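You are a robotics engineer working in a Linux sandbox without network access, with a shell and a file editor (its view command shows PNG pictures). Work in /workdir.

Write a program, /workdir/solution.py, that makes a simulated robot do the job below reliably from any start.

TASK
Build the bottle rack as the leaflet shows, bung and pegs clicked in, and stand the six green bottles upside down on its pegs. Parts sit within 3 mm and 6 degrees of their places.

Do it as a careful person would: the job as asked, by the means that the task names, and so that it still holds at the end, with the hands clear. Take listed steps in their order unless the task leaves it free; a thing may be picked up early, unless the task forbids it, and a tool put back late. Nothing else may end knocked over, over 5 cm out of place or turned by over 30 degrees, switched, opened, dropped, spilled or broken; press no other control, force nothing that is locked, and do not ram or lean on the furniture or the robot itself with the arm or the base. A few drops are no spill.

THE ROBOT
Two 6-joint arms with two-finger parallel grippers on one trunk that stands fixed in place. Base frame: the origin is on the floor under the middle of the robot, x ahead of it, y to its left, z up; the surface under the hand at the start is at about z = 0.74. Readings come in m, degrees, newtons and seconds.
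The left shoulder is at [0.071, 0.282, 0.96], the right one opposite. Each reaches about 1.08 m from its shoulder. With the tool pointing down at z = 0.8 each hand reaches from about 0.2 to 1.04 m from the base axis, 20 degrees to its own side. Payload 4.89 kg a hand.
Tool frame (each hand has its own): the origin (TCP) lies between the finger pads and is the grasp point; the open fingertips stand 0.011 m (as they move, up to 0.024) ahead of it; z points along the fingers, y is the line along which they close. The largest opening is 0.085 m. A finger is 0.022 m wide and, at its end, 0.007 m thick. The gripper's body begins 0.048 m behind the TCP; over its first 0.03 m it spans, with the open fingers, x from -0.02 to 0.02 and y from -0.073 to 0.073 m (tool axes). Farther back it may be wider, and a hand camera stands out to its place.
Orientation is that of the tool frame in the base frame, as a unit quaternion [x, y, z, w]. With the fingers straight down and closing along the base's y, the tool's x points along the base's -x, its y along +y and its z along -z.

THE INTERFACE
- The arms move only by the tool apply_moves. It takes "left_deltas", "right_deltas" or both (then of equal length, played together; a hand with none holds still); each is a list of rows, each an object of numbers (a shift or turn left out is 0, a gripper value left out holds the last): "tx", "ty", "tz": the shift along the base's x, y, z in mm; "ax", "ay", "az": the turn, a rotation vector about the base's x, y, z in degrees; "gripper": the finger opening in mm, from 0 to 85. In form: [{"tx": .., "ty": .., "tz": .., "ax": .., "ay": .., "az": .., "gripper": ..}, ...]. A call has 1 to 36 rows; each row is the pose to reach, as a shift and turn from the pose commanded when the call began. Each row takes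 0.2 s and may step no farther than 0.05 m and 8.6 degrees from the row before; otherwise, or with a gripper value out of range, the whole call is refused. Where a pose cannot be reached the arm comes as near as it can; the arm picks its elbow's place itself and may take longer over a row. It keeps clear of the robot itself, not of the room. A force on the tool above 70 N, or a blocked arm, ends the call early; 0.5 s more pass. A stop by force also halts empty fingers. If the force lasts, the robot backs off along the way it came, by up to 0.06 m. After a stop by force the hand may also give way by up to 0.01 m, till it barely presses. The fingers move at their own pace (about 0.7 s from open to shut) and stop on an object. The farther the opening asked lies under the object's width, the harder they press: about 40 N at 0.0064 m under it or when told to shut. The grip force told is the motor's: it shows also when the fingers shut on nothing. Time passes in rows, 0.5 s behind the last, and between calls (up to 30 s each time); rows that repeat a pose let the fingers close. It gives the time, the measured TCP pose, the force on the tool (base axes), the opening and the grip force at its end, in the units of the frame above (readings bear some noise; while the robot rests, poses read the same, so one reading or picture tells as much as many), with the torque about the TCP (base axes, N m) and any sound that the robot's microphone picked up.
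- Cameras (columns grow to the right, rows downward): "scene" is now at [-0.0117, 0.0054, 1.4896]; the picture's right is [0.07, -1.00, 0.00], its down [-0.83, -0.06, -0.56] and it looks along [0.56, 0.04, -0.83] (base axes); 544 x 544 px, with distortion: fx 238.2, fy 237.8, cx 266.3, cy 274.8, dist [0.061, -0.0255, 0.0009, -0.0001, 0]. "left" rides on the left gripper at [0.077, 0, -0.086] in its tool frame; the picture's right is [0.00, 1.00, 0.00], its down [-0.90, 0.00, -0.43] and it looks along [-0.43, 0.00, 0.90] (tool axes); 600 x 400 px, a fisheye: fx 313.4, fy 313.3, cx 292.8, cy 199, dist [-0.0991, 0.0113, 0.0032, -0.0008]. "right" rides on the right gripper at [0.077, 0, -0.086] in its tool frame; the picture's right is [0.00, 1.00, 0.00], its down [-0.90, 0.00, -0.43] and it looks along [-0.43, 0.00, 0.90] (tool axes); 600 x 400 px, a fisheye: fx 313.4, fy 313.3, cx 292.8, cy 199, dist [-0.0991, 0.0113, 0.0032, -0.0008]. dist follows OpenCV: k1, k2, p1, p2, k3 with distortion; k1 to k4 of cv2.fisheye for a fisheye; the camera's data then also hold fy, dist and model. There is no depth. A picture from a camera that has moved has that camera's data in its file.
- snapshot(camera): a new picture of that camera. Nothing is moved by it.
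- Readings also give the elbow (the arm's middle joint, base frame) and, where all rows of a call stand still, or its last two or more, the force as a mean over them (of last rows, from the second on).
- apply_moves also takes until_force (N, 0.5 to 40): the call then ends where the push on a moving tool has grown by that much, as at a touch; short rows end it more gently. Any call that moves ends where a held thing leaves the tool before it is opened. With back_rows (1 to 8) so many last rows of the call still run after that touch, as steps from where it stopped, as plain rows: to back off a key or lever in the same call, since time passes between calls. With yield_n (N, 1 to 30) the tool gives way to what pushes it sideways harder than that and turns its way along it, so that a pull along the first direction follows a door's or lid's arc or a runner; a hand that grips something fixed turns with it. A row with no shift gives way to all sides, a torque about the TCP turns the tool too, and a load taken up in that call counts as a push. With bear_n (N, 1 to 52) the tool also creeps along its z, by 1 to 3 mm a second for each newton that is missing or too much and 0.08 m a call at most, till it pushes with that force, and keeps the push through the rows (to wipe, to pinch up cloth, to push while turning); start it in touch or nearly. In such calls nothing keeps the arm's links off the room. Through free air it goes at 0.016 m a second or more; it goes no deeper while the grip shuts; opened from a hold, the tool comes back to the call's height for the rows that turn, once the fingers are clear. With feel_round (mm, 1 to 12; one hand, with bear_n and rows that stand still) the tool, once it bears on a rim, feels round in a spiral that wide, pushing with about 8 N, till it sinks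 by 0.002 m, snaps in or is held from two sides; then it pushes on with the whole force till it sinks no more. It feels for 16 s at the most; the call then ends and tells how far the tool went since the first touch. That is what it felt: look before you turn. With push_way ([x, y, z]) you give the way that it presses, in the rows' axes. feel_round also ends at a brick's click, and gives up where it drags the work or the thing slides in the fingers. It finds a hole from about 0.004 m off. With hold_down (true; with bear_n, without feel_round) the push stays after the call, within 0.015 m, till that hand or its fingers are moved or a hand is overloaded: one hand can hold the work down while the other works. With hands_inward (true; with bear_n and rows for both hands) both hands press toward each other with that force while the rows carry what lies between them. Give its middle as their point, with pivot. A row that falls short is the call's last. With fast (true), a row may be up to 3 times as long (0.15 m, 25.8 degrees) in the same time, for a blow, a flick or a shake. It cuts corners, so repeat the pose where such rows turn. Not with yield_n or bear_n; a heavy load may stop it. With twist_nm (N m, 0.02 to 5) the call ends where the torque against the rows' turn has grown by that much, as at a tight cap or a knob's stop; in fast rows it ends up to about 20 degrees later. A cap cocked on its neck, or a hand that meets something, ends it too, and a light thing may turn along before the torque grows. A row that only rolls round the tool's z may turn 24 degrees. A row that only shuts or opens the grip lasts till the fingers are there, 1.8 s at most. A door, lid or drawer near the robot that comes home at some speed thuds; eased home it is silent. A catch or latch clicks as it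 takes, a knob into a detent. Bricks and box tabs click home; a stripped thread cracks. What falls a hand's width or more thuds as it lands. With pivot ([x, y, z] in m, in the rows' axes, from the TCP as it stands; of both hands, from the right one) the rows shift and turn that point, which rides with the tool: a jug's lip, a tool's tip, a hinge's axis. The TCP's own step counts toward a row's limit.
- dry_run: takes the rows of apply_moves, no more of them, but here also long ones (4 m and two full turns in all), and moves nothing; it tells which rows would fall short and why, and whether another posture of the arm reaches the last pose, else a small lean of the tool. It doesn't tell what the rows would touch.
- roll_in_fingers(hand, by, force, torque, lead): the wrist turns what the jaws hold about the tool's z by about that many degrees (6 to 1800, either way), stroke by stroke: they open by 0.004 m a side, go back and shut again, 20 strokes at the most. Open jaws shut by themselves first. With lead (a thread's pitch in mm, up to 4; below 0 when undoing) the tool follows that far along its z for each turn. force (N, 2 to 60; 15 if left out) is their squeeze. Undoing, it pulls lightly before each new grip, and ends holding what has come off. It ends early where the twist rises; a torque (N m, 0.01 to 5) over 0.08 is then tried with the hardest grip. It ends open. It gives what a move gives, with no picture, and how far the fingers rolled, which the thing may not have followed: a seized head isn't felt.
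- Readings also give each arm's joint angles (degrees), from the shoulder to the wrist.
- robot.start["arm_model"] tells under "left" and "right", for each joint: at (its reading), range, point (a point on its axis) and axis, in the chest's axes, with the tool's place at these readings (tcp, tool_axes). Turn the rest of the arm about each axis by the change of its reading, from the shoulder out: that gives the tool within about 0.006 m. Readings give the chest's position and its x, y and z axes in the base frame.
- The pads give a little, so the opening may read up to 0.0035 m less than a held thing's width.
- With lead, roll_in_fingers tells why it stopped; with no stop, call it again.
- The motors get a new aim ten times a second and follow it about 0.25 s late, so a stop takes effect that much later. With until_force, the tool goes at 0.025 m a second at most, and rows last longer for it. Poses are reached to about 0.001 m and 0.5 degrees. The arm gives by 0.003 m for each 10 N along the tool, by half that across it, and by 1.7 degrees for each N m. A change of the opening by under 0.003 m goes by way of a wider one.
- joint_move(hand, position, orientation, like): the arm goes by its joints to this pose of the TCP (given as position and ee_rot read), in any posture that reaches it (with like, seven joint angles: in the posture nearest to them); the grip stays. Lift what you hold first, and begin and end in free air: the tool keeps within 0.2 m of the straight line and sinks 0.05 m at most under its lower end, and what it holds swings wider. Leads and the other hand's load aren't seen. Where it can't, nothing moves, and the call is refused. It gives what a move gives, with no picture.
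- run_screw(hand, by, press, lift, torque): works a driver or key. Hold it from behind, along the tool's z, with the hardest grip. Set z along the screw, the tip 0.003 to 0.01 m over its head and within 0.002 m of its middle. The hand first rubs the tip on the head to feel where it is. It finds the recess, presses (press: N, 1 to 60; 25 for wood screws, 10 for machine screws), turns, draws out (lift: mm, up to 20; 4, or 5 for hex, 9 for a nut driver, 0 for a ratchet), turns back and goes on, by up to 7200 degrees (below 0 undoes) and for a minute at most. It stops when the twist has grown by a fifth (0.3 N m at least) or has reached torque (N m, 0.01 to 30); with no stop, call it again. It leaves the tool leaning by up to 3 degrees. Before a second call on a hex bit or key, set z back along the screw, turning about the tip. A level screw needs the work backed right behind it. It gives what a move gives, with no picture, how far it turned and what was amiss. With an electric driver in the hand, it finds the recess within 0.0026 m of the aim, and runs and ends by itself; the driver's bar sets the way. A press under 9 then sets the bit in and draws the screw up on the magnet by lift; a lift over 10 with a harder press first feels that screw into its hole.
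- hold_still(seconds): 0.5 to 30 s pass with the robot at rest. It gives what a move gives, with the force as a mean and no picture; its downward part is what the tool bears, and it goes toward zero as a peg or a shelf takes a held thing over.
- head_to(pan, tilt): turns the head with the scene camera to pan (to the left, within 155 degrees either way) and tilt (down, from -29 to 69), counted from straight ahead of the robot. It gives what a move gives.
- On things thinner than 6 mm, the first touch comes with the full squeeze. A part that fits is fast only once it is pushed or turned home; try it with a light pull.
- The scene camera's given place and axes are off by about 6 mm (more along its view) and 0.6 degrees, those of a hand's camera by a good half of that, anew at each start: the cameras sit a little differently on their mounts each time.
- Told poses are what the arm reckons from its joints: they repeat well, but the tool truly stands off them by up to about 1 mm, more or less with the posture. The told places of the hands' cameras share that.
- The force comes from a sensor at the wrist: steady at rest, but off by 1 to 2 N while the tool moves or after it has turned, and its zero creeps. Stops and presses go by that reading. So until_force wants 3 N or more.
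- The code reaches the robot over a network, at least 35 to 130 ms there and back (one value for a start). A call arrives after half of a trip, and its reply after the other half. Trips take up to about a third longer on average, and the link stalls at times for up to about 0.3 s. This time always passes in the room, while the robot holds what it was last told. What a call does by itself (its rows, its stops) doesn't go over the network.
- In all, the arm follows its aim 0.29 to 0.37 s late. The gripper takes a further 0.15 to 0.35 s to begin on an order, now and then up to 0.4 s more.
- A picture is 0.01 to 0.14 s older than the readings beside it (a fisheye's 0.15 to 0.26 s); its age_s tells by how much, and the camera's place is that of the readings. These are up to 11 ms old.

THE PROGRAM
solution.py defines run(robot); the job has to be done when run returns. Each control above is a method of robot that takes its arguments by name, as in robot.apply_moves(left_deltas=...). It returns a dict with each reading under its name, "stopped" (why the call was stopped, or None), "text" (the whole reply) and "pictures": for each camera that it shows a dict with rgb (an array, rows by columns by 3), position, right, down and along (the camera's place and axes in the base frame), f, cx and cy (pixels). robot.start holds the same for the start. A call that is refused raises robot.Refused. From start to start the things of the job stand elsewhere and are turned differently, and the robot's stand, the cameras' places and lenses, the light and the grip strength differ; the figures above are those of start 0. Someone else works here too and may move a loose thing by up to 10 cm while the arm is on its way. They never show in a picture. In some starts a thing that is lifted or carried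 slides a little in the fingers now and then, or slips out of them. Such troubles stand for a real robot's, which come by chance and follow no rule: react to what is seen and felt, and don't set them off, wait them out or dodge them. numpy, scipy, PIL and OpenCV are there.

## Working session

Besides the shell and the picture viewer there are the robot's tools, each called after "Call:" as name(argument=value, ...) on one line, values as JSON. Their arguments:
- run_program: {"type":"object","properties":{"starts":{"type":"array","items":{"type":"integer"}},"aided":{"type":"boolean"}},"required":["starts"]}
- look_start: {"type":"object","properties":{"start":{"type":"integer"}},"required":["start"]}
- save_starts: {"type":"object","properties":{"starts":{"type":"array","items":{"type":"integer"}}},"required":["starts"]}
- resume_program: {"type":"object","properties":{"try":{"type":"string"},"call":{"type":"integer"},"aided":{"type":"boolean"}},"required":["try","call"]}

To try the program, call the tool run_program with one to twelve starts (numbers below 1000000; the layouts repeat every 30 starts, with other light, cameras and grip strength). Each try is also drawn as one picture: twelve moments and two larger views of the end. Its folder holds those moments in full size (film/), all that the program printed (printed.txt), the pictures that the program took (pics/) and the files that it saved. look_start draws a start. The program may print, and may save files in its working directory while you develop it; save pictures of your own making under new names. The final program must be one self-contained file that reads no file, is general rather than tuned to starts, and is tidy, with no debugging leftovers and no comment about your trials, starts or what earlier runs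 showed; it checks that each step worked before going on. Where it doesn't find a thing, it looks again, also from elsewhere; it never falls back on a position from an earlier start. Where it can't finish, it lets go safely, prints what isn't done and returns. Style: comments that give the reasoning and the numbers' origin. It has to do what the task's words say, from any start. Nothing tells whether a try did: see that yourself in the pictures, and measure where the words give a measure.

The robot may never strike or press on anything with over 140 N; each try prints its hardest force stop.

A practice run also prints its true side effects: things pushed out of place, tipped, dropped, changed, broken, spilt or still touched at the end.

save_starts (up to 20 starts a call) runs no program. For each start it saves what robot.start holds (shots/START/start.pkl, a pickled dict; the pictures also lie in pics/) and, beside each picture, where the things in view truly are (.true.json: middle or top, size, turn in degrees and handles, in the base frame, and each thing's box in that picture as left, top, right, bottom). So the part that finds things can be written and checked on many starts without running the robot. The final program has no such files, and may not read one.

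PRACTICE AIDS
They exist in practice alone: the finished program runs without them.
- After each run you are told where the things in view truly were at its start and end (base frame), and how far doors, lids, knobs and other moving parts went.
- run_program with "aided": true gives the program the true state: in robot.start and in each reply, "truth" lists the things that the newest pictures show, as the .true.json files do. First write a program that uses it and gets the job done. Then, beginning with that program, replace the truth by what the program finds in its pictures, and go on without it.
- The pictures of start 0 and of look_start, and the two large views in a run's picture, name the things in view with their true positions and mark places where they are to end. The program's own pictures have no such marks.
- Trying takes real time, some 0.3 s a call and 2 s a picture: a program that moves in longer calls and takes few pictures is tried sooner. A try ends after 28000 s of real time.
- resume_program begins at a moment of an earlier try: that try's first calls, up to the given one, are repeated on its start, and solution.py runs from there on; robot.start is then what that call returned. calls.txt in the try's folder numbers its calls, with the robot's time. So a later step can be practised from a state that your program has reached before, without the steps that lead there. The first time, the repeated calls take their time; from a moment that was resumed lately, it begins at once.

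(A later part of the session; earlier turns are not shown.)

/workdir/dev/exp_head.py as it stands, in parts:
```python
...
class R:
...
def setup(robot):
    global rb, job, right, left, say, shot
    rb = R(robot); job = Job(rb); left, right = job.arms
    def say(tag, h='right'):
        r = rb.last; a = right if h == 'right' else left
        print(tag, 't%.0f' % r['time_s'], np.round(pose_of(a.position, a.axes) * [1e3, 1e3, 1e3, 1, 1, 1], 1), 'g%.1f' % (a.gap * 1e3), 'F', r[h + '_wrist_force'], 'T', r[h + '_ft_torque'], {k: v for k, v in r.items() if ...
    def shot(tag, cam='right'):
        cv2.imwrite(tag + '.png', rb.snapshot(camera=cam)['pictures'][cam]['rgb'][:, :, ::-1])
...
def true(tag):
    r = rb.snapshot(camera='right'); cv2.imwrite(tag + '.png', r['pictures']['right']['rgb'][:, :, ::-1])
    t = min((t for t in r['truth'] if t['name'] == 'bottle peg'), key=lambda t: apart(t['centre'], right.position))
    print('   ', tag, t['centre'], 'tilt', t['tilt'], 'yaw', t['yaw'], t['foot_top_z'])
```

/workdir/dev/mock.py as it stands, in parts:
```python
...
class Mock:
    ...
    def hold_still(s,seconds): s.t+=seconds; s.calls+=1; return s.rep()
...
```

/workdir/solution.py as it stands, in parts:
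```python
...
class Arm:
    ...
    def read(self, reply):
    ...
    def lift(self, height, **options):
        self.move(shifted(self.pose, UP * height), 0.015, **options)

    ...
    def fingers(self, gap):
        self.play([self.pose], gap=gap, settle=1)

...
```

```bash
cd /workdir && cp /tmp/solution_v10.py solution.py; sed "s/{'right_mean force'//" runs/053_start124/printed.txt | cut -c1-300 | head -10
```

```text
grip t250 [ 372.  -255.8  792.2  -29.8   25.     0.6] g14.7 F [0.2, 0.5, -0.5] T [0.16, -0.12, 0.06] : [-0.04, 0.31, -0.39]}  
press t262 [ 420.2 -175.8  769.5  -90.    36.3    0.4] g0.0 F [-9.7, 7.8, 51.3] T [-0.16, 0.24, 0.09] {'left_mean force': [-7.85, 5.77, 43.43]}  
up t264 [ 372.  -255.9  792.2  -29.9   25.4    0.6] g14.7 F [3.2, 1.2, -18.9] T [0.08, -0.38, 0.03] : [4.28, 0.88, -19.82]}  
wait t290 [ 372.4 -256.2  794.4  -30.    25.8    0.6] g14.7 F [1.1, -0.6, -17.3] T [-0.08, -0.36, -0.02] : [1.0, -0.73, -20.66]}  
    b0 [0.37, -0.255, 0.787] tilt 4 yaw -135.0 [0.746, 0.828]
up t291 [ 372.4 -256.2  794.5  -30.    25.8    0.6] g14.7 F [2.3, -1.4, -18.2] T [0.01, -0.42, -0.03] : [0.56, -0.99, -17.57]}  
wait t317 [ 371.7 -256.1  796.1  -29.9   25.8    0.7] g14.7 F [-1.0, -0.9, -12.2] T [-0.11, -0.39, -0.09] : [-0.32, -0.95, -14.39]}  
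    b1 [0.369, -0.254, 0.788] tilt 5 yaw -135.0 [0.747, 0.83]
up t318 [ 371.7 -256.2  796.1  -29.9   25.7    0.8] g14.7 F [2.8, -0.4, -18.1] T [0.08, -0.52, 0.0] : [-0.91, 0.39, -14.47]}  
wait t337 [ 372.6 -255.8  800.9  -30.1   26.1    0.9] g14.7 F [0.3, -2.6, -3.4] T [0.13, -0.56, -0.02] : [-1.61, -1.96, -8.05]}  stopped (left hand): the force on the tool passed its limit at 70 N (the readings are from after the stop); the commanded pose is now the measured one
```

```bash
cd /workdir; cat > dev/exp.py <<'E'
def run(robot):
    setup(robot)
    right.fingers(0); say('grip')
    right.lift(0.02, settle=3); say('up')
    right.lift(-0.008, settle=3); say('up')
    for k in range(20):
        r = rb.hold_still(seconds=30); right.read(r)
        say('wait')
        if k % 3 == 0: true('b%d' % k)
        if r['stopped'] or right.pull < 1: break
    true('c')
    for k in range(2):
        r = rb.hold_still(seconds=5); right.read(r); say('wait')
    for k in range(3):
        right.lift(0.008, settle=3); say('up')
    true('d')
E
cat /tmp/solution_v10.py dev/exp_head.py dev/exp.py > solution.py; python -c "import solution"
```

```text
(no output)
```

Call:
resume_program(try="026_start124", call=121, aided=true)

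```text
start 124: the program ran to its end; ended at 849 s after 36 calls; force stops 0; side effects: drier peg1 is still touched; picture: runs/054_start124/film.png
truly, at the start (base frame, m): drip pan middle [0.57, 0.158, 0.749], turned -86.0 degrees; peg rail middle [0.535, -0.098, 0.755], turned 0.0 degrees; peg rail middle [0.681, -0.363, 0.751], turned 0.0 degrees; stubby beer bottle middle [0.426, 0.52, 0.819], turned -92.0 degrees; stubby beer bottle middle [0.413, 0.431, 0.819], turned -102.0 degrees; stubby beer bottle middle [0.524, 0.438, 0.819], turned -151.0 degrees; stubby beer bottle middle [0.401, 0.236, 0.815], turned 142.0 degrees; stubby beer bottle middle [0.671, 0.566, 0.819], turned 104.0 degrees; stubby beer bottle middle [0.634, 0.416, 0.819], turned -65.0 degrees; drain bung middle [0.396, -0.202, 0.756], turned -176.0 degrees; bottle peg middle [0.37, -0.254, 0.785], turned -135.0 degrees; bottle peg middle [0.377, -0.388, 0.78], turned 2.0 degrees; bottle peg middle [0.369, 0.093, 0.78], turned 51.0 degrees; bottle peg middle [0.451, -0.175, 0.784], turned 87.0 degrees; bottle peg middle [0.751, -0.163, 0.78], turned -162.0 degrees; bottle peg middle [0.881, -0.205, 0.78], turned 14.0 degrees
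truly, at the end (base frame, m): drip pan middle [0.571, 0.158, 0.749], turned -86.0 degrees; peg rail middle [0.623, 0.162, 0.755], turned 95.0 degrees; peg rail middle [0.519, 0.154, 0.755], turned 94.0 degrees; stubby beer bottle middle [0.426, 0.52, 0.819], turned -92.0 degrees; stubby beer bottle middle [0.413, 0.431, 0.819], turned -102.0 degrees; stubby beer bottle middle [0.524, 0.438, 0.819], turned -151.0 degrees; stubby beer bottle middle [0.401, 0.236, 0.815], turned 142.0 degrees; stubby beer bottle middle [0.671, 0.566, 0.819], turned 104.0 degrees; stubby beer bottle middle [0.634, 0.416, 0.819], turned -65.0 degrees; drain bung middle [0.574, 0.112, 0.757], turned 169.0 degrees; bottle peg middle [0.369, -0.255, 0.819], turned -132.0 degrees; bottle peg middle [0.377, -0.388, 0.78], turned 2.0 degrees; bottle peg middle [0.615, 0.253, 0.798], turned 47.0 degrees; bottle peg middle [0.631, 0.069, 0.799], turned 82.0 degrees; bottle peg middle [0.623, 0.162, 0.798], turned -147.0 degrees; bottle peg middle [0.881, -0.205, 0.78], turned 14.0 degrees
, -0.06] {'right_mean force': [-0.28, 0.26, -1.79]}  
    b9 [0.369, -0.254, 0.797] tilt 3 yaw -135.0 [0.756, 0.838]
wait t589 [ 372.  -255.3  812.7  -30.1   25.3   -0. ] g14.7 F [-0.1, -0.3, -1.8] T [0.08, -0.23, 0.0] {'right_mean force': [-0.18, 0.27, -1.76]}  
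wait t619 [ 372.  -255.3  812.8  -30.1   25.3   -0. ] g14.7 F [-0.7, 0.2, -2.1] T [-0.13, -0.34, -0.05] {'right_mean force': [-0.36, 0.31, -1.78]}  
wait t650 [ 372.  -255.3  812.8  -30.1   25.3   -0. ] g14.7 F [-0.4, 0.3, -1.9] T [-0.09, -0.31, -0.1] {'right_mean force': [-0.45, 0.38, -1.66]}  
    b12 [0.369, -0.254, 0.797] tilt 3 yaw -135.0 [0.756, 0.838]
wait t680 [ 372.  -255.3  812.8  -30.1   25.3   -0. ] g14.7 F [-0.6, 0.5, -1.4] T [-0.11, -0.33, -0.1] {'right_mean force': [-0.47, 0.44, -1.63]}  
wait t711 [ 372.  -255.3  812.8  -30.1   25.3   -0. ] g14.7 F [-0.3, 1.2, -1.8] T [-0.17, -0.33, -0.03] {'right_mean force': [-0.43, 0.51, -1.61]}  
wait t742 [ 372.  -255.3  812.8  -30.1   25.3   -0. ] g14.7 F [-0.6, 0.8, -1.3] T [-0.07, -0.34, -0.08] {'right_mean force': [-0.51, 0.57, -1.46]}  
    b15 [0.369, -0.254, 0.797] tilt 4 yaw -135.0 [0.756, 0.838]
wait t772 [ 371.9 -255.7  813.2  -30.2   25.3    0.1] g14.7 F [-0.4, 0.6, -1.8] T [-0.12, -0.36, -0.06] {'right_mean force': [-0.56, 0.78, -1.44]}  
wait t803 [ 371.9 -255.7  813.2  -30.2   25.3    0.1] g14.7 F [-0.6, 1.0, -0.5] T [-0.12, -0.36, -0.07] {'right_mean force': [-0.78, 0.9, -1.08]}  
wait t833 [ 371.9 -255.7  813.2  -30.1   25.4    0.2] g14.7 F [-1.0, 0.1, -0.4] T [0.01, -0.44, -0.02] {'right_mean force': [-0.78, 0.56, -0.62]}  
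    b18 [0.369, -0.254, 0.797] tilt 4 yaw -134.0 [0.756, 0.838]
    c [0.369, -0.254, 0.797] tilt 4 yaw -134.0 [0.756, 0.838]
wait t839 [ 371.9 -255.7  813.2  -30.2   25.3    0.1] g14.7 F [-1.0, 0.3, -0.4] T [-0.03, -0.42, -0.05] {'right_mean force': [-0.91, 0.15, -0.61]}  
wait t845 [ 371.8 -255.7  813.3  -30.1   25.4    0.2] g14.7 F [-1.1, 0.3, -1.0] T [-0.15, -0.46, -0.08] {'right_mean force': [-1.09, 0.63, -0.9]}  
up t846 [ 371.8 -255.7  821.3  -30.1   25.4   -0. ] g14.7 F [-1.1, 0.7, -0.7] T [-0.16, -0.42, -0.02] {'right_mean force': [-1.2, 0.78, -1.05]}  
up t848 [ 371.8 -256.   828.9  -30.1   25.5   -0.1] g14.7 F [-1.6, 0.6, -0.6] T [-0.25, -0.44, -0.01] {'right_mean force': [-1.09, 0.74, -1.19]}  
up t849 [ 372.  -256.3  837.2  -29.9   25.3    0.1] g14.7 F [-1.8, 0.7, -2.3] T [-0.34, -0.51, 0.03] {'right_mean force': [-0.68, 0.78, -2.2]}  
    d [0.369, -0.255, 0.82] tilt 1 yaw -132.0 [0.78, 0.86]
```

```bash
cd /workdir && cp /tmp/solution_v10.py solution.py; sed "s/{'right_mean force'//" runs/054_start124/printed.txt | cut -c1-200 | head -24
```

```text
grip t249 [ 372.  -255.9  800.8  -29.8   24.8    0.5] g14.7 F [0.3, 1.0, -0.4] T [0.06, -0.13, 0.02] : [-0.32, 0.47, 0.13]}  
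up t251 [ 371.4 -256.3  820.   -30.    24.5   -0.1] g14.7 F [0.2, 0.4, -3.8] T [-0.22, 0.5, -0.09] : [0.07, -0.02, -4.16]}  
up t252 [ 372.  -256.2  812.7  -30.    25.     0.1] g14.7 F [0.2, 0.2, -1.7] T [0.04, 0.22, -0.04] : [0.15, 0.4, -2.05]}  
wait t283 [ 372.1 -256.3  812.7  -30.1   25.     0. ] g14.7 F [0.0, 0.2, -2.9] T [0.02, 0.07, -0.05] : [0.25, 0.29, -2.75]}  
    b0 [0.369, -0.255, 0.797] tilt 2 yaw -135.0 [0.756, 0.837]
wait t314 [ 372.1 -256.3  812.8  -30.    25.1    0. ] g14.7 F [-0.5, 0.1, -2.0] T [0.05, 0.0, 0.02] : [-0.28, 0.1, -2.6]}  
wait t344 [ 372.  -256.3  812.9  -30.    25.2    0.1] g14.7 F [0.2, 0.1, -2.3] T [0.03, 0.0, 0.0] : [-0.23, 0.05, -2.26]}  
wait t375 [ 372.  -255.3  812.6  -30.2   25.1   -0. ] g14.7 F [0.1, 0.1, -1.6] T [-0.02, -0.15, -0.05] : [0.1, 0.14, -1.77]}  
    b3 [0.369, -0.254, 0.797] tilt 2 yaw -135.0 [0.756, 0.837]
wait t405 [ 372.  -255.3  812.6  -30.2   25.1   -0. ] g14.7 F [-0.3, -0.8, -2.0] T [0.08, -0.21, 0.01] : [-0.27, -0.34, -1.54]}  
wait t436 [ 372.  -255.3  812.7  -30.2   25.1   -0. ] g14.7 F [-0.3, -0.4, -1.5] T [0.04, -0.2, -0.02] : [-0.43, -0.43, -1.88]}  
wait t466 [ 372.  -255.3  812.7  -30.2   25.1   -0. ] g14.7 F [-0.1, -0.2, -1.6] T [0.02, -0.18, -0.03] : [-0.08, -0.26, -1.38]}  
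    b6 [0.369, -0.254, 0.797] tilt 2 yaw -135.0 [0.756, 0.837]
wait t497 [ 372.  -255.3  812.7  -30.    25.1    0. ] g14.7 F [0.1, 0.0, -1.8] T [-0.09, -0.16, -0.07] : [-0.13, 0.1, -1.56]}  
wait t528 [ 372.  -255.3  812.7  -30.    25.1    0. ] g14.7 F [-0.8, 0.2, -1.8] T [-0.09, -0.3, -0.06] : [-0.29, 0.24, -1.85]}  
wait t558 [ 372.  -255.3  812.7  -30.    25.1    0. ] g14.7 F [0.0, 0.2, -2.0] T [-0.11, -0.25, -0.06] : [-0.28, 0.26, -1.79]}  
    b9 [0.369, -0.254, 0.797] tilt 3 yaw -135.0 [0.756, 0.838]
wait t589 [ 372.  -255.3  812.7  -30.1   25.3   -0. ] g14.7 F [-0.1, -0.3, -1.8] T [0.08, -0.23, 0.0] : [-0.18, 0.27, -1.76]}  
wait t619 [ 372.  -255.3  812.8  -30.1   25.3   -0. ] g14.7 F [-0.7, 0.2, -2.1] T [-0.13, -0.34, -0.05] : [-0.36, 0.31, -1.78]}  
wait t650 [ 372.  -255.3  812.8  -30.1   25.3   -0. ] g14.7 F [-0.4, 0.3, -1.9] T [-0.09, -0.31, -0.1] : [-0.45, 0.38, -1.66]}  
    b12 [0.369, -0.254, 0.797] tilt 3 yaw -135.0 [0.756, 0.838]
wait t680 [ 372.  -255.3  812.8  -30.1   25.3   -0. ] g14.7 F [-0.6, 0.5, -1.4] T [-0.11, -0.33, -0.1] : [-0.47, 0.44, -1.63]}  
wait t711 [ 372.  -255.3  812.8  -30.1   25.3   -0. ] g14.7 F [-0.3, 1.2, -1.8] T [-0.17, -0.33, -0.03] : [-0.43, 0.51, -1.61]}  
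wait t742 [ 372.  -255.3  812.8  -30.1   25.3   -0. ] g14.7 F [-0.6, 0.8, -1.3] T [-0.07, -0.34, -0.08] : [-0.51, 0.57, -1.46]}  
```

```bash
cd /workdir && cmp solution.py /tmp/solution_v10.py && echo same && wc -l solution.py src/*.py
```

```text
same
  1642 solution.py
   105 src/a_head.py
   160 src/b_things.py
   439 src/c_vision.py
   261 src/e_arm.py
   271 src/f_bench.py
   406 src/g_job.py
  3284 total
```

```bash
cd /workdir && cat src/g_job.py
```

```text
# Ways to take and to put things

# The width at which a thing is taken, the opening to come with, the rise from which the fingers clear it,
# whether work can go on with this grip or the thing must be put down first, and the (cost, pose) options.
Grip = namedtuple("Grip", "width opening rise direct poses")
LET_GO = 0.012                        # by so much the fingers open from a thing that they have put down
WEIGHTS = {BUNG: 0.1, RAIL: 0.8, PEG: 0.2, BOTTLE: 1.7}      # N, as the wrist feels them
PUSHES = (18, 24)                     # N; a click takes about 12, and a weak grip holds a peg up to 25


def upright_grip(thing, width, opening, rise, floor, lead, slants, direct=True, shifts=(0,)):
    """A grip from above, with the pads' lowest corner at floor over the thing's foot and its axis crossing the
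    pads by lead ahead of the TCP. The first of the slants is preferred, and the least shift along its x."""
    poses = []
    for slant, yaw, shift in itertools.product(slants, range(0, 360, 180 if thing.kind is RAIL else 10), shifts):
        sine, cosine = np.sin(np.radians(slant)), np.cos(np.radians(slant))
        point = thing.at((shift, 0, floor + (fingertip(width) - lead) * cosine + 0.011 * abs(sine)))
        axes = thing.axes @ axes_of(pose_at(point, yaw, slant))
        poses.append((2 * slants.index(slant) + 50 * abs(shift), pose_of(point - lead * axes[:, 2], axes)))
    return Grip(width, opening, rise, direct, poses)


def fallen_grip(thing, width, opening, rise, heights, depth, slants=(-150, 150)):
    """A grip across a fallen thing at one of the heights along its axis, with the pads' lowest corner by up to
    depth under it. The slants count from its axis: the smaller they are, the easier it is to stand it up."""
    poses = []
    for height, yaw, slant in itertools.product(heights, (0, 180), range(slants[0], slants[1] + 1, 5)):
        point = thing.along(height)
        axes = thing.axes @ axes_of(pose_at(point, yaw, slant))
        sine, cosine = axes[2, 0], -axes[2, 2]
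        if cosine < 0.5:
            continue
        inset = min(0.018, min(depth, point[2] - thing.lowest - 0.002) / (cosine + abs(sine)))
        tcp = point - axes @ (-np.sign(sine) * np.clip(0.011 - inset, 0, 0.02 * abs(sine)), 0, fingertip(width) - inset)
        palm = np.c_[tcp + [(0.02, 0, -0.048), (-0.02, 0, -0.048)] @ axes.T, (0, 0)]
        if clearance(palm, thing.spheres()) > 0:
            poses.append((abs(slant) / 20 + 3 * (1 - cosine) + 3 * heights.index(height), pose_of(tcp, axes)))
    return Grip(width, opening, rise, False, poses)


def rail_grips(rail):
    def across(as_it_lies, width, opening, floor, direct=False, slants=(0, 15, -15)):
        shifts = (0, 0.02, -0.02, 0.04, -0.04)      # to keep the knuckles from a neighbour
        return upright_grip(as_it_lies, width, opening, 0.05, floor, 0.016, slants, direct, shifts)

    if rail.tilt < 50:
        # One grip goes down to the rail's very foot, in case that an edge lies lower than it seems to.
        # Where there is no room for a finger beside the rail, its middle stud serves as a handle.
        level = rail.tilt < 1
        return ([across(rail, 0.046, opening, 0.007, level) for opening in ((0.054,) if level else (0.07, 0.054))]
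                + [across(rail, 0.046, 0.062, 0.001), upright_grip(rail, 0.009, 0.03, 0.05, 0.015, 0.016, (0,), level)])
    if rail.tilt > 130:
        # With a slant of 30 degrees it can be handed over just like a bottle, which turns it.
        overturned = Thing(RAIL, rail.along(0.014), rail.axes @ about("x", 180))
        return [across(overturned, 0.046, 0.064, 0.002, True, (30,)), across(overturned, 0.046, 0.056, 0.005)]
    side = np.sign(rail.axes[2, 1])
    on_edge = Thing(RAIL, rail.at((0, -side * 0.023, 0.007)), rail.axes @ about("x", -90 * side))
    return [across(on_edge, 0.014, 0.04, 0.03)]


def grips_for(thing):
    """The ways to take a thing as it stands or lies, the best first."""
    if thing.kind is RAIL:
        return rail_grips(thing)
    if thing.tilt < 20:
        # The slant takes the palm off the top of a peg or bottle, and gives the camera a view of its foot.
        how = {BUNG: (0.0125, 0.04, 0.04, 0.0125, 0.012, (0, 15, 25)),      # by its knob
               PEG: (0.015, 0.04, 0.065, 0.034, 0.0, (25, 15, 35)),
               BOTTLE: (0.026, 0.06, 0.05, 0.1265, 0.007, (30,))}           # by its neck
        return [upright_grip(thing, *how[thing.kind])]
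    if thing.kind is BOTTLE:
        return [fallen_grip(thing, 0.056, 0.074, 0.08, (0.07,), 0.026, (-70, 60)),
                fallen_grip(thing, 0.056, 0.07, 0.08, (0.08,), 0.026, (65, 85)),
                fallen_grip(thing, 0.056, 0.064, 0.08, (0.06, 0.08, 0.04, 0.015), 0.01)]
    if thing.kind is PEG:
        # The upper half of its foot stands out above a rail or a rim that its shaft lies against.
        return [fallen_grip(thing, 0.015, 0.03, 0.05, (0.038,), 0.01, (-60, 50)),
                fallen_grip(thing, 0.015, 0.026, 0.05, (0.034,), 0.01, (-120, 120)),
                fallen_grip(thing, 0.03, 0.042, 0.05, (0.006,), 0.005),
                fallen_grip(thing, 0.03, 0.042, 0.05, (0.006,), -0.0005)]
    # The bung is taken by its flange or, being as long as it is wide, in whatever way there is room for.
    shifts = 0.005 * np.array([(0, 0, 0), (1, 0, 0), (-1, 0, 0), (0, 1, 0), (0, -1, 0), (0, 0, 1), (0, 0, 2)])
    return ([fallen_grip(thing, 0.022, 0.036, 0.04, (0.0085,), 0.007, (-most, most)) for most in (50, 150)]
            + [upright_grip(Thing(BUNG, foot), 0.022, 0.038, 0.04, 0.003, 0.016, (0, 20, 35), False)
               for foot in np.r_[thing.middle[:2], thing.lowest] + shifts])


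def placings(load, wanted, cost=0.0):
    """The (cost, pose) options that bring a load to where it is wanted, as it sits in the fingers now. Close over
    the table the hand can only lean so far; a rail then drops flat from the tilt that is left, and the bung
    either stands or topples into a new try."""
    leans = {BUNG: [(45, 20, 360), (45, 0, 360), (20, 10, 360)], RAIL: [(40, 45, 55)]}.get(wanted.kind, [(90, 10, 2)])
    turns = range(0, 360, 180 if wanted.kind is RAIL else 360 if 20 < wanted.tilt < 160 else 10)
    for (slant, swing, tolerance), turn in itertools.product(leans, turns):
        exact = pose_of(np.zeros(3), about("z", turn) @ wanted.axes @ load.held.axes.T)
        pose = np.r_[exact[:4], np.clip(exact[4:], (-slant, -swing), (slant, swing))]
        tilt, carried = np.linalg.norm(exact - pose), load.held.carried(pose[:3], axes_of(pose))
        if tilt <= tolerance:
            resting = carried.put_on(np.r_[wanted.middle[:2], wanted.lowest])
            yield cost + tilt / 5, shifted(pose, resting.foot - carried.foot)


# The job


class Job:
    """Works through the leaflet one move at a time. Each move is chosen from what the hands hold
    and the seats lack, so after a setback the work goes on from whatever state the pictures show."""

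    def __init__(self, robot):
        self.robot = robot
        self.arms = self.left, self.right = Arm(robot, "left"), Arm(robot, "right")
        self.bench = Bench(self.arms)
        self.focus = None             # the place of the latest work
        self.misfits = set()          # (thing, seat) pairs that went home without a click
        self.fumbles = []             # numbers of the grips that have failed since one held

    def build(self):
        moves, troubled, most_done = 0, False, 0
        # Trying every peg on a stud takes up to 11 moves, and getting a fallen thing back about 8. After
        # 12 missed grasps in a row every grip has been tried, and more would only push things about.
        while moves < 45 and len(self.fumbles) < 12:
            moves, done = moves + 1, sum(bool(seat.thing) for seat in self.bench.seats)
            if done > most_done:
                moves, most_done = 0, done
                self.bench.doubted.clear()
            try:
                if troubled:
                    self.recover()
                    troubled = False
                elif self.bench.missing() and self.bench.surveys < 2:
                    self.bench.survey()
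                elif PAN in self.bench.missing():
                    raise Setback("the pan is not in sight")
                elif self.bench.next_seats():
                    self.advance(self.bench.next_seats())
                else:
                    self.bench.inspect(self.bench.pan.thing.foot)
                    if not self.bench.next_seats():
                        return
            except (Setback, self.robot.Refused) as setback:
                print("Setback: %s." % setback)
                troubled = True

    def recover(self):
        """Let what fell come to rest, free the empty hands, and see how things stand."""
        reply = self.robot.hold_still(seconds=3)
        for arm in self.arms:
            arm.read(reply)
            arm.take_measured_pose()
            arm.has_lost_load()
            arm.back_off()
        for thing in [thing for thing in self.bench.things if thing.lost]:
            self.bench.things.remove(thing)
            self.focus = thing.middle
        self.free_empty_hands()
        if self.focus is None:
            self.bench.survey()
        else:
            self.bench.inspect(self.focus)

    def free_empty_hands(self):
        """Open the fingers from whatever they have caught, and draw back a hand that reaches in sideways."""
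        for arm in self.arms:
            if not arm.load and arm.gap < 0.08:
                arm.release(arm.gap + 0.015)
            if not arm.load and abs(arm.pose[5]) > 45:
                arm.move(shifted(arm.pose, (0, arm.side * 0.08, 0)))

    def advance(self, seats):
        """Make the next move toward filling one of these seats, the farthest first."""
        seats = sorted(seats, key=lambda seat: -apart(seat.wanted().foot, self.right.base))

        def seats_for(thing):
            return [seat for seat in seats if seat.kind is thing.kind and (thing, seat) not in self.misfits]

        useless = [arm for arm in self.arms if arm.load and (arm.makeshift or not seats_for(arm.load.thing))]
        if useless:
            self.set_down(useless[0])
        elif self.right.load:
            seat = seats_for(self.right.load.thing)[0]
            {BUNG: self.click_in, RAIL: self.lay_rail, PEG: self.click_in, BOTTLE: self.stand_on_peg}[seat.kind](seat)
        elif self.left.load:
            self.hand_over()
        else:
            parts = [thing for thing in self.bench.loose() if thing.kind in WEIGHTS and not self.bench.is_stuck(thing)]
            if not any(map(seats_for, parts)):
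                self.misfits.clear()
            self.fetch(seats[0].kind, parts, list(filter(seats_for, parts)))

    def approach(self, arm, target, options, gaps, rise):
        """Bring the hand by the rise over the best of the poses that options() gives, with room for the fingers
        at these gaps, and measure the target and the load from there. Returns that pose as corrected."""
        for _ in range(3):
            pose = arm.choose(options(), gaps, rise, self.bench.besides(target))
            if pose is None:
                raise Setback("the %s hand has no room or no reach" % arm.name)
            self.focus = pose[:3]
            self.bench.make_way_for(arm, pose)
            arm.travel(shifted(pose, UP * rise), self.bench.things, None if arm.load else np.max(gaps))
            view = arm.look()
            if arm.load:
                arm.measure_load(view, self.bench.besides(arm.load.thing))
            self.bench.confirm(target, view)
            corrected = min((option for _, option in options()), default=pose, key=lambda option:
                            angle_between(axes_of(option), axes_of(pose)) + 1000 * apart(option, pose))
            corrected[3] = pose[3] + wrap(corrected[3] - pose[3])
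            if apart(corrected, pose) < 0.006:
                return corrected
        raise Setback("the measures under the %s hand do not settle" % arm.name)

    def fetch(self, kind, parts, fitting):
        """Pick up a part that has fallen, since it may lie in the way, or else the nearest of the
        fitting ones. If none of them can be got at, pick up a neighbour that hems them in."""
        needed = [thing for thing in parts if thing.tilt > 1]
        needed += sorted((thing for thing in fitting if thing not in needed),
                         key=lambda thing: (not thing.tumbled, apart(thing.foot, self.bench.pan.thing.foot)))
        neighbours = [thing for thing in parts
                      if thing not in needed and clearance(thing.spheres(), spheres_of(needed)) < 0.05]
        for thing in needed + neighbours:
            if thing.tumbled and thing.kind in (BUNG, PEG):
                self.bench.examine(thing)
            self.bench.hemmed = needed if thing in neighbours else []
            if self.take(thing):
                return
        raise Setback("no %s is within sight and reach" % kind.name)

    def take(self, thing):
        """Lift a thing, if there is room and reach. What the hand that needs it cannot get,
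        the other one takes, to put it down in a better place. Grips that failed are tried last."""
        user, helper = self.arms if thing.kind is BOTTLE or thing.kind is RAIL and thing.tilt > 130 else self.arms[::-1]
        grips, others = grips_for(thing), self.bench.besides(thing)
        for number, arm in itertools.product(sorted(range(len(grips)), key=self.fumbles.count), (user, helper)):
            width, opening, rise, direct, poses = grips[number]
            pose = arm.choose(poses, (opening, width), rise, others)
            if pose is None:
                continue
            arm.makeshift = arm is helper or not direct or bool(self.bench.hemmed)
            load = Load(thing, thing.relative_to(pose[:3], axes_of(pose)), width)
            if arm.makeshift and arm.choose(self.ways_down(load), width + LET_GO, 0.04, others) is None:
                continue
            pose = self.approach(arm, thing, lambda: grips_for(thing)[number].poses, (opening, width), rise)
            self.fumbles.append(number)
            if arm.lower(pose, 8) > 0.005:
                arm.blocked.append(pose)
                raise Setback("something is in the way of the %s hand" % arm.name)
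            arm.grip(thing, width)
            self.lift_off(arm, rise)
            self.fumbles.clear()
            return True
        return False

    def lift_off(self, arm, rise):
        """Lift the load, weighing it on the way. A thing that is jammed on a tray or in the pan would drag that over
        the table, so it is put back. Either adds 3 N or more, while the reading is good to about 1 N."""
        thing, idle = arm.load.thing, max(arm.pull, 0)      # less than zero means that the grip presses it down
        arm.lift(0.02, settle=3)
        if arm.pull - idle > WEIGHTS[thing.kind] + 2.2:
            arm.lift(-0.02)
            arm.release(arm.load.gap + LET_GO)
            self.bench.snagged.append(copy.copy(thing))
            raise Setback("a %s is stuck to what it stands on" % thing.kind.name)
        arm.lift(rise - 0.02)

    def ways_down(self, load):
        return [option for cost, place in self.bench.resting_places(load.thing)
                for option in placings(load, place, cost)]

    def set_down(self, arm):
        """Put the load on a free place near by, upright if the grip allows. It is only let go once it is
        felt to land, at a height that its uncertain seat in the fingers can account for."""
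        thing, opening = arm.load.thing, arm.load.gap + LET_GO
        pose = self.approach(arm, None, lambda: self.ways_down(arm.load), opening, 0.04)
        arm.lower(shifted(pose, -UP * 0.016), 4)
        if not -0.014 < arm.position[2] - pose[2] < 0.019:
            arm.blocked.append(pose)
            raise Setback("a %s has not landed where it was to be put down" % thing.kind.name)
        arm.release(opening)
        thing.become(min((place for _, place in self.bench.resting_places(thing)),
                         key=lambda place: 1000 * apart(place.foot, thing.foot) + abs(place.tilt - thing.tilt)))
        thing.tumbled = arm.makeshift
        arm.lift(0.06)

    def click_in(self, seat):
        """Press the bung or a peg home. Pegs look alike but do not each catch on every stud, so one that goes
        down in silence is drawn off again. One that stays high has missed: the chamfers take in 2 mm."""
        arm, thing = self.right, self.right.load.thing
        for nudge in ((0, 0), (0.002, 0), (-0.002, 0), (0, 0.002), (0, -0.002)):
            pose = self.approach(arm, seat.base.thing, lambda: placings(arm.load, seat.wanted()), 0.035, 0.05)
            arm.clicked, idle = False, float(np.clip(arm.pull, -6, 6))      # the wrist's zero creeps by that much
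            arm.move_exactly(shifted(pose, about("z", pose[3]) @ (*nudge, 0.013)))      # studs are 9 mm high
            for push in PUSHES:
                arm.play([arm.pose], settle=12, bear_n=push - idle, push_way=[0, 0, -1])
                if arm.clicked:
                    self.let_go_in(seat, 0.035)
                    return
                # Some 4 mm short of home it is riding up on its catch, and would lift the rail or the pan along.
                if not 0.001 < arm.position[2] - pose[2] < 0.006:
                    break
            home = thing.kind is PEG and abs(arm.position[2] - pose[2]) < 0.004
            arm.lift(0.03)
            if home:
                break
        self.misfits.add((thing, seat))
        if not home:
            raise Setback("a %s does not go down in its place" % thing.kind.name)

    def let_go_in(self, seat, opening):
        seat.thing = self.right.load.thing
        self.right.release(opening)
        seat.thing.become(seat.wanted())
        self.right.lift(0.05, settle=1)

    def lay_rail(self, seat):
        """Lower a rail between its ribs, whose chamfers take in 3 mm. It hides the pan's ends from the camera, so
        if it stays high it is tried to either side along its length. It counts as seated once pictures show it so."""
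        arm, rail = self.right, self.right.load.thing
        pose = self.approach(arm, seat.base.thing, lambda: placings(arm.load, seat.wanted()), 0.056, 0.04)
        for nudge in (0, -0.003, 0.003, 0):
            nudged = shifted(pose, about("z", pose[3]) @ (nudge, 0, 0))
            arm.move_exactly(shifted(nudged, UP * 0.017))
            if arm.lower(shifted(nudged, -UP * 0.003), 8) < 0.007:
                break
        if arm.position[2] - pose[2] > 0.011:      # higher than on top of the ribs
            raise Setback("something is in the way of a rail")
        arm.release(0.056)
        rail.become(seat.wanted())
        arm.lift(0.04)
        self.bench.inspect(self.bench.pan.thing.foot)
        if seat.thing is None:
            raise Setback("a rail has not gone down between its ribs")

    def hand_over(self):
        """Pass a bottle, or a rail that has overturned, from the left hand to the right, level and above the
        rack. Both close vertically, since a bottle's weight would turn it between pads that closed sideways."""
        left, right, thing = self.left, self.right, self.left.load.thing
        # Over the table, within the left arm's reach, and 20 degrees off the right wrist's singularity.
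        self.focus = place = np.array([np.clip(self.bench.pan.thing.foot[0], 0.52, 0.6), 0.1, 1.02])
        left.travel(pose_at(place + UP * 0.1, 110, 30), self.bench.things)
        right.travel(pose_at(place + (0, -0.37, 0.04), 0, 30), self.bench.things, 0.085)
        left.move(pose_at(place, 180, 30, 90))
        left.makeshift = True      # if this fails, a new grip is more promising than a repeat
        if thing.kind is BOTTLE:
            right.move(pose_at(thing.along(-0.068), 0, 30, 90), settle=2)
            seen = fit(thing, [right.look()], (2, 5, 1, 1, 0, 4), blur=8, pivot=left.position)
            if not seen.convincing:
                raise Setback("the bottle in the left hand is not where it should be")
            thing.become(seen)
            point, width = thing.along(0.012), 0.056
        else:
            # As deep as the left hand's fingers and beside them, on the side of the rail's middle.
            to_middle = thing.along(0.007) - place
            point, width = place + (np.copysign(0.04, to_middle[0]), 2 * to_middle[1], 0), 0.046
            right.move(pose_at(point - (0, 0.08, 0), 0, 30, 90))
        right.move_exactly(pose_at(point, 0, 30, 90))
        right.makeshift = thing.kind is RAIL
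        right.grip(thing, width)
        left.release(0.06)
        left.move(shifted(left.pose, (0, 0.08, 0)))
        self.bench.make_way_for(right)
        right.move(pose_at(place + (0, -0.17, 0.09), 0, 30))

    def stand_on_peg(self, seat):
        """Lower a bottle over its peg until its mouth is felt to land, and see that it stays when let go."""
        arm, bottle, as_gripped = self.right, self.right.load.thing, self.right.load
        pose = self.approach(arm, seat.base.thing, lambda: placings(arm.load, seat.wanted()), 0.068, 0.09)
        arm.move_exactly(shifted(pose, UP * 0.076))      # the peg reaches 67 mm into the bottle
        arm.lower(shifted(pose, -UP * 0.016), 6)
        # Its length in the fingers is only known to 7 mm, being seen end-on.
        if not -0.014 < arm.position[2] - pose[2] < 0.012:
            arm.move(shifted(pose, UP * 0.09), 0.01)
            arm.load = as_gripped      # so that the errors of repeated measures do not add up
            raise Setback("a bottle has not landed on the foot of its peg")
        self.let_go_in(seat, 0.068)
        if arm.look().lacks(bottle, self.bench.besides(bottle)):
            seat.thing, bottle.lost = None, True
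            raise Setback("a bottle has not stayed on its peg")

    def finish(self):
        """Put down what the hands hold, take them clear, and tell how far the job got."""
        for arm in self.arms:
            for way in (self.set_down, self.set_down, self.set_down_below):
                with contextlib.suppress(Setback, self.robot.Refused):
                    if arm.load:
                        way(arm)
        with contextlib.suppress(Setback, self.robot.Refused):
            self.free_empty_hands()
            self.bench.make_way_for()
        undone = ["%s (%d of %d in place)" % (name, sum(bool(seat.thing) for seat in seats), len(seats))
                  for name, seats in self.bench.steps.items() if not all(seat.thing for seat in seats)]
        print("Not done: %s." % ", ".join(undone) if undone else "The rack is built and holds the six bottles.")

    @staticmethod
    def set_down_below(arm):
        arm.lower(shifted(arm.pose, UP * (TABLE_Z - arm.load.thing.lowest)), 4)
        arm.release(arm.load.gap + LET_GO)


def run(robot):
    job = Job(robot)
    try:
        job.build()
    finally:
        job.finish()
```

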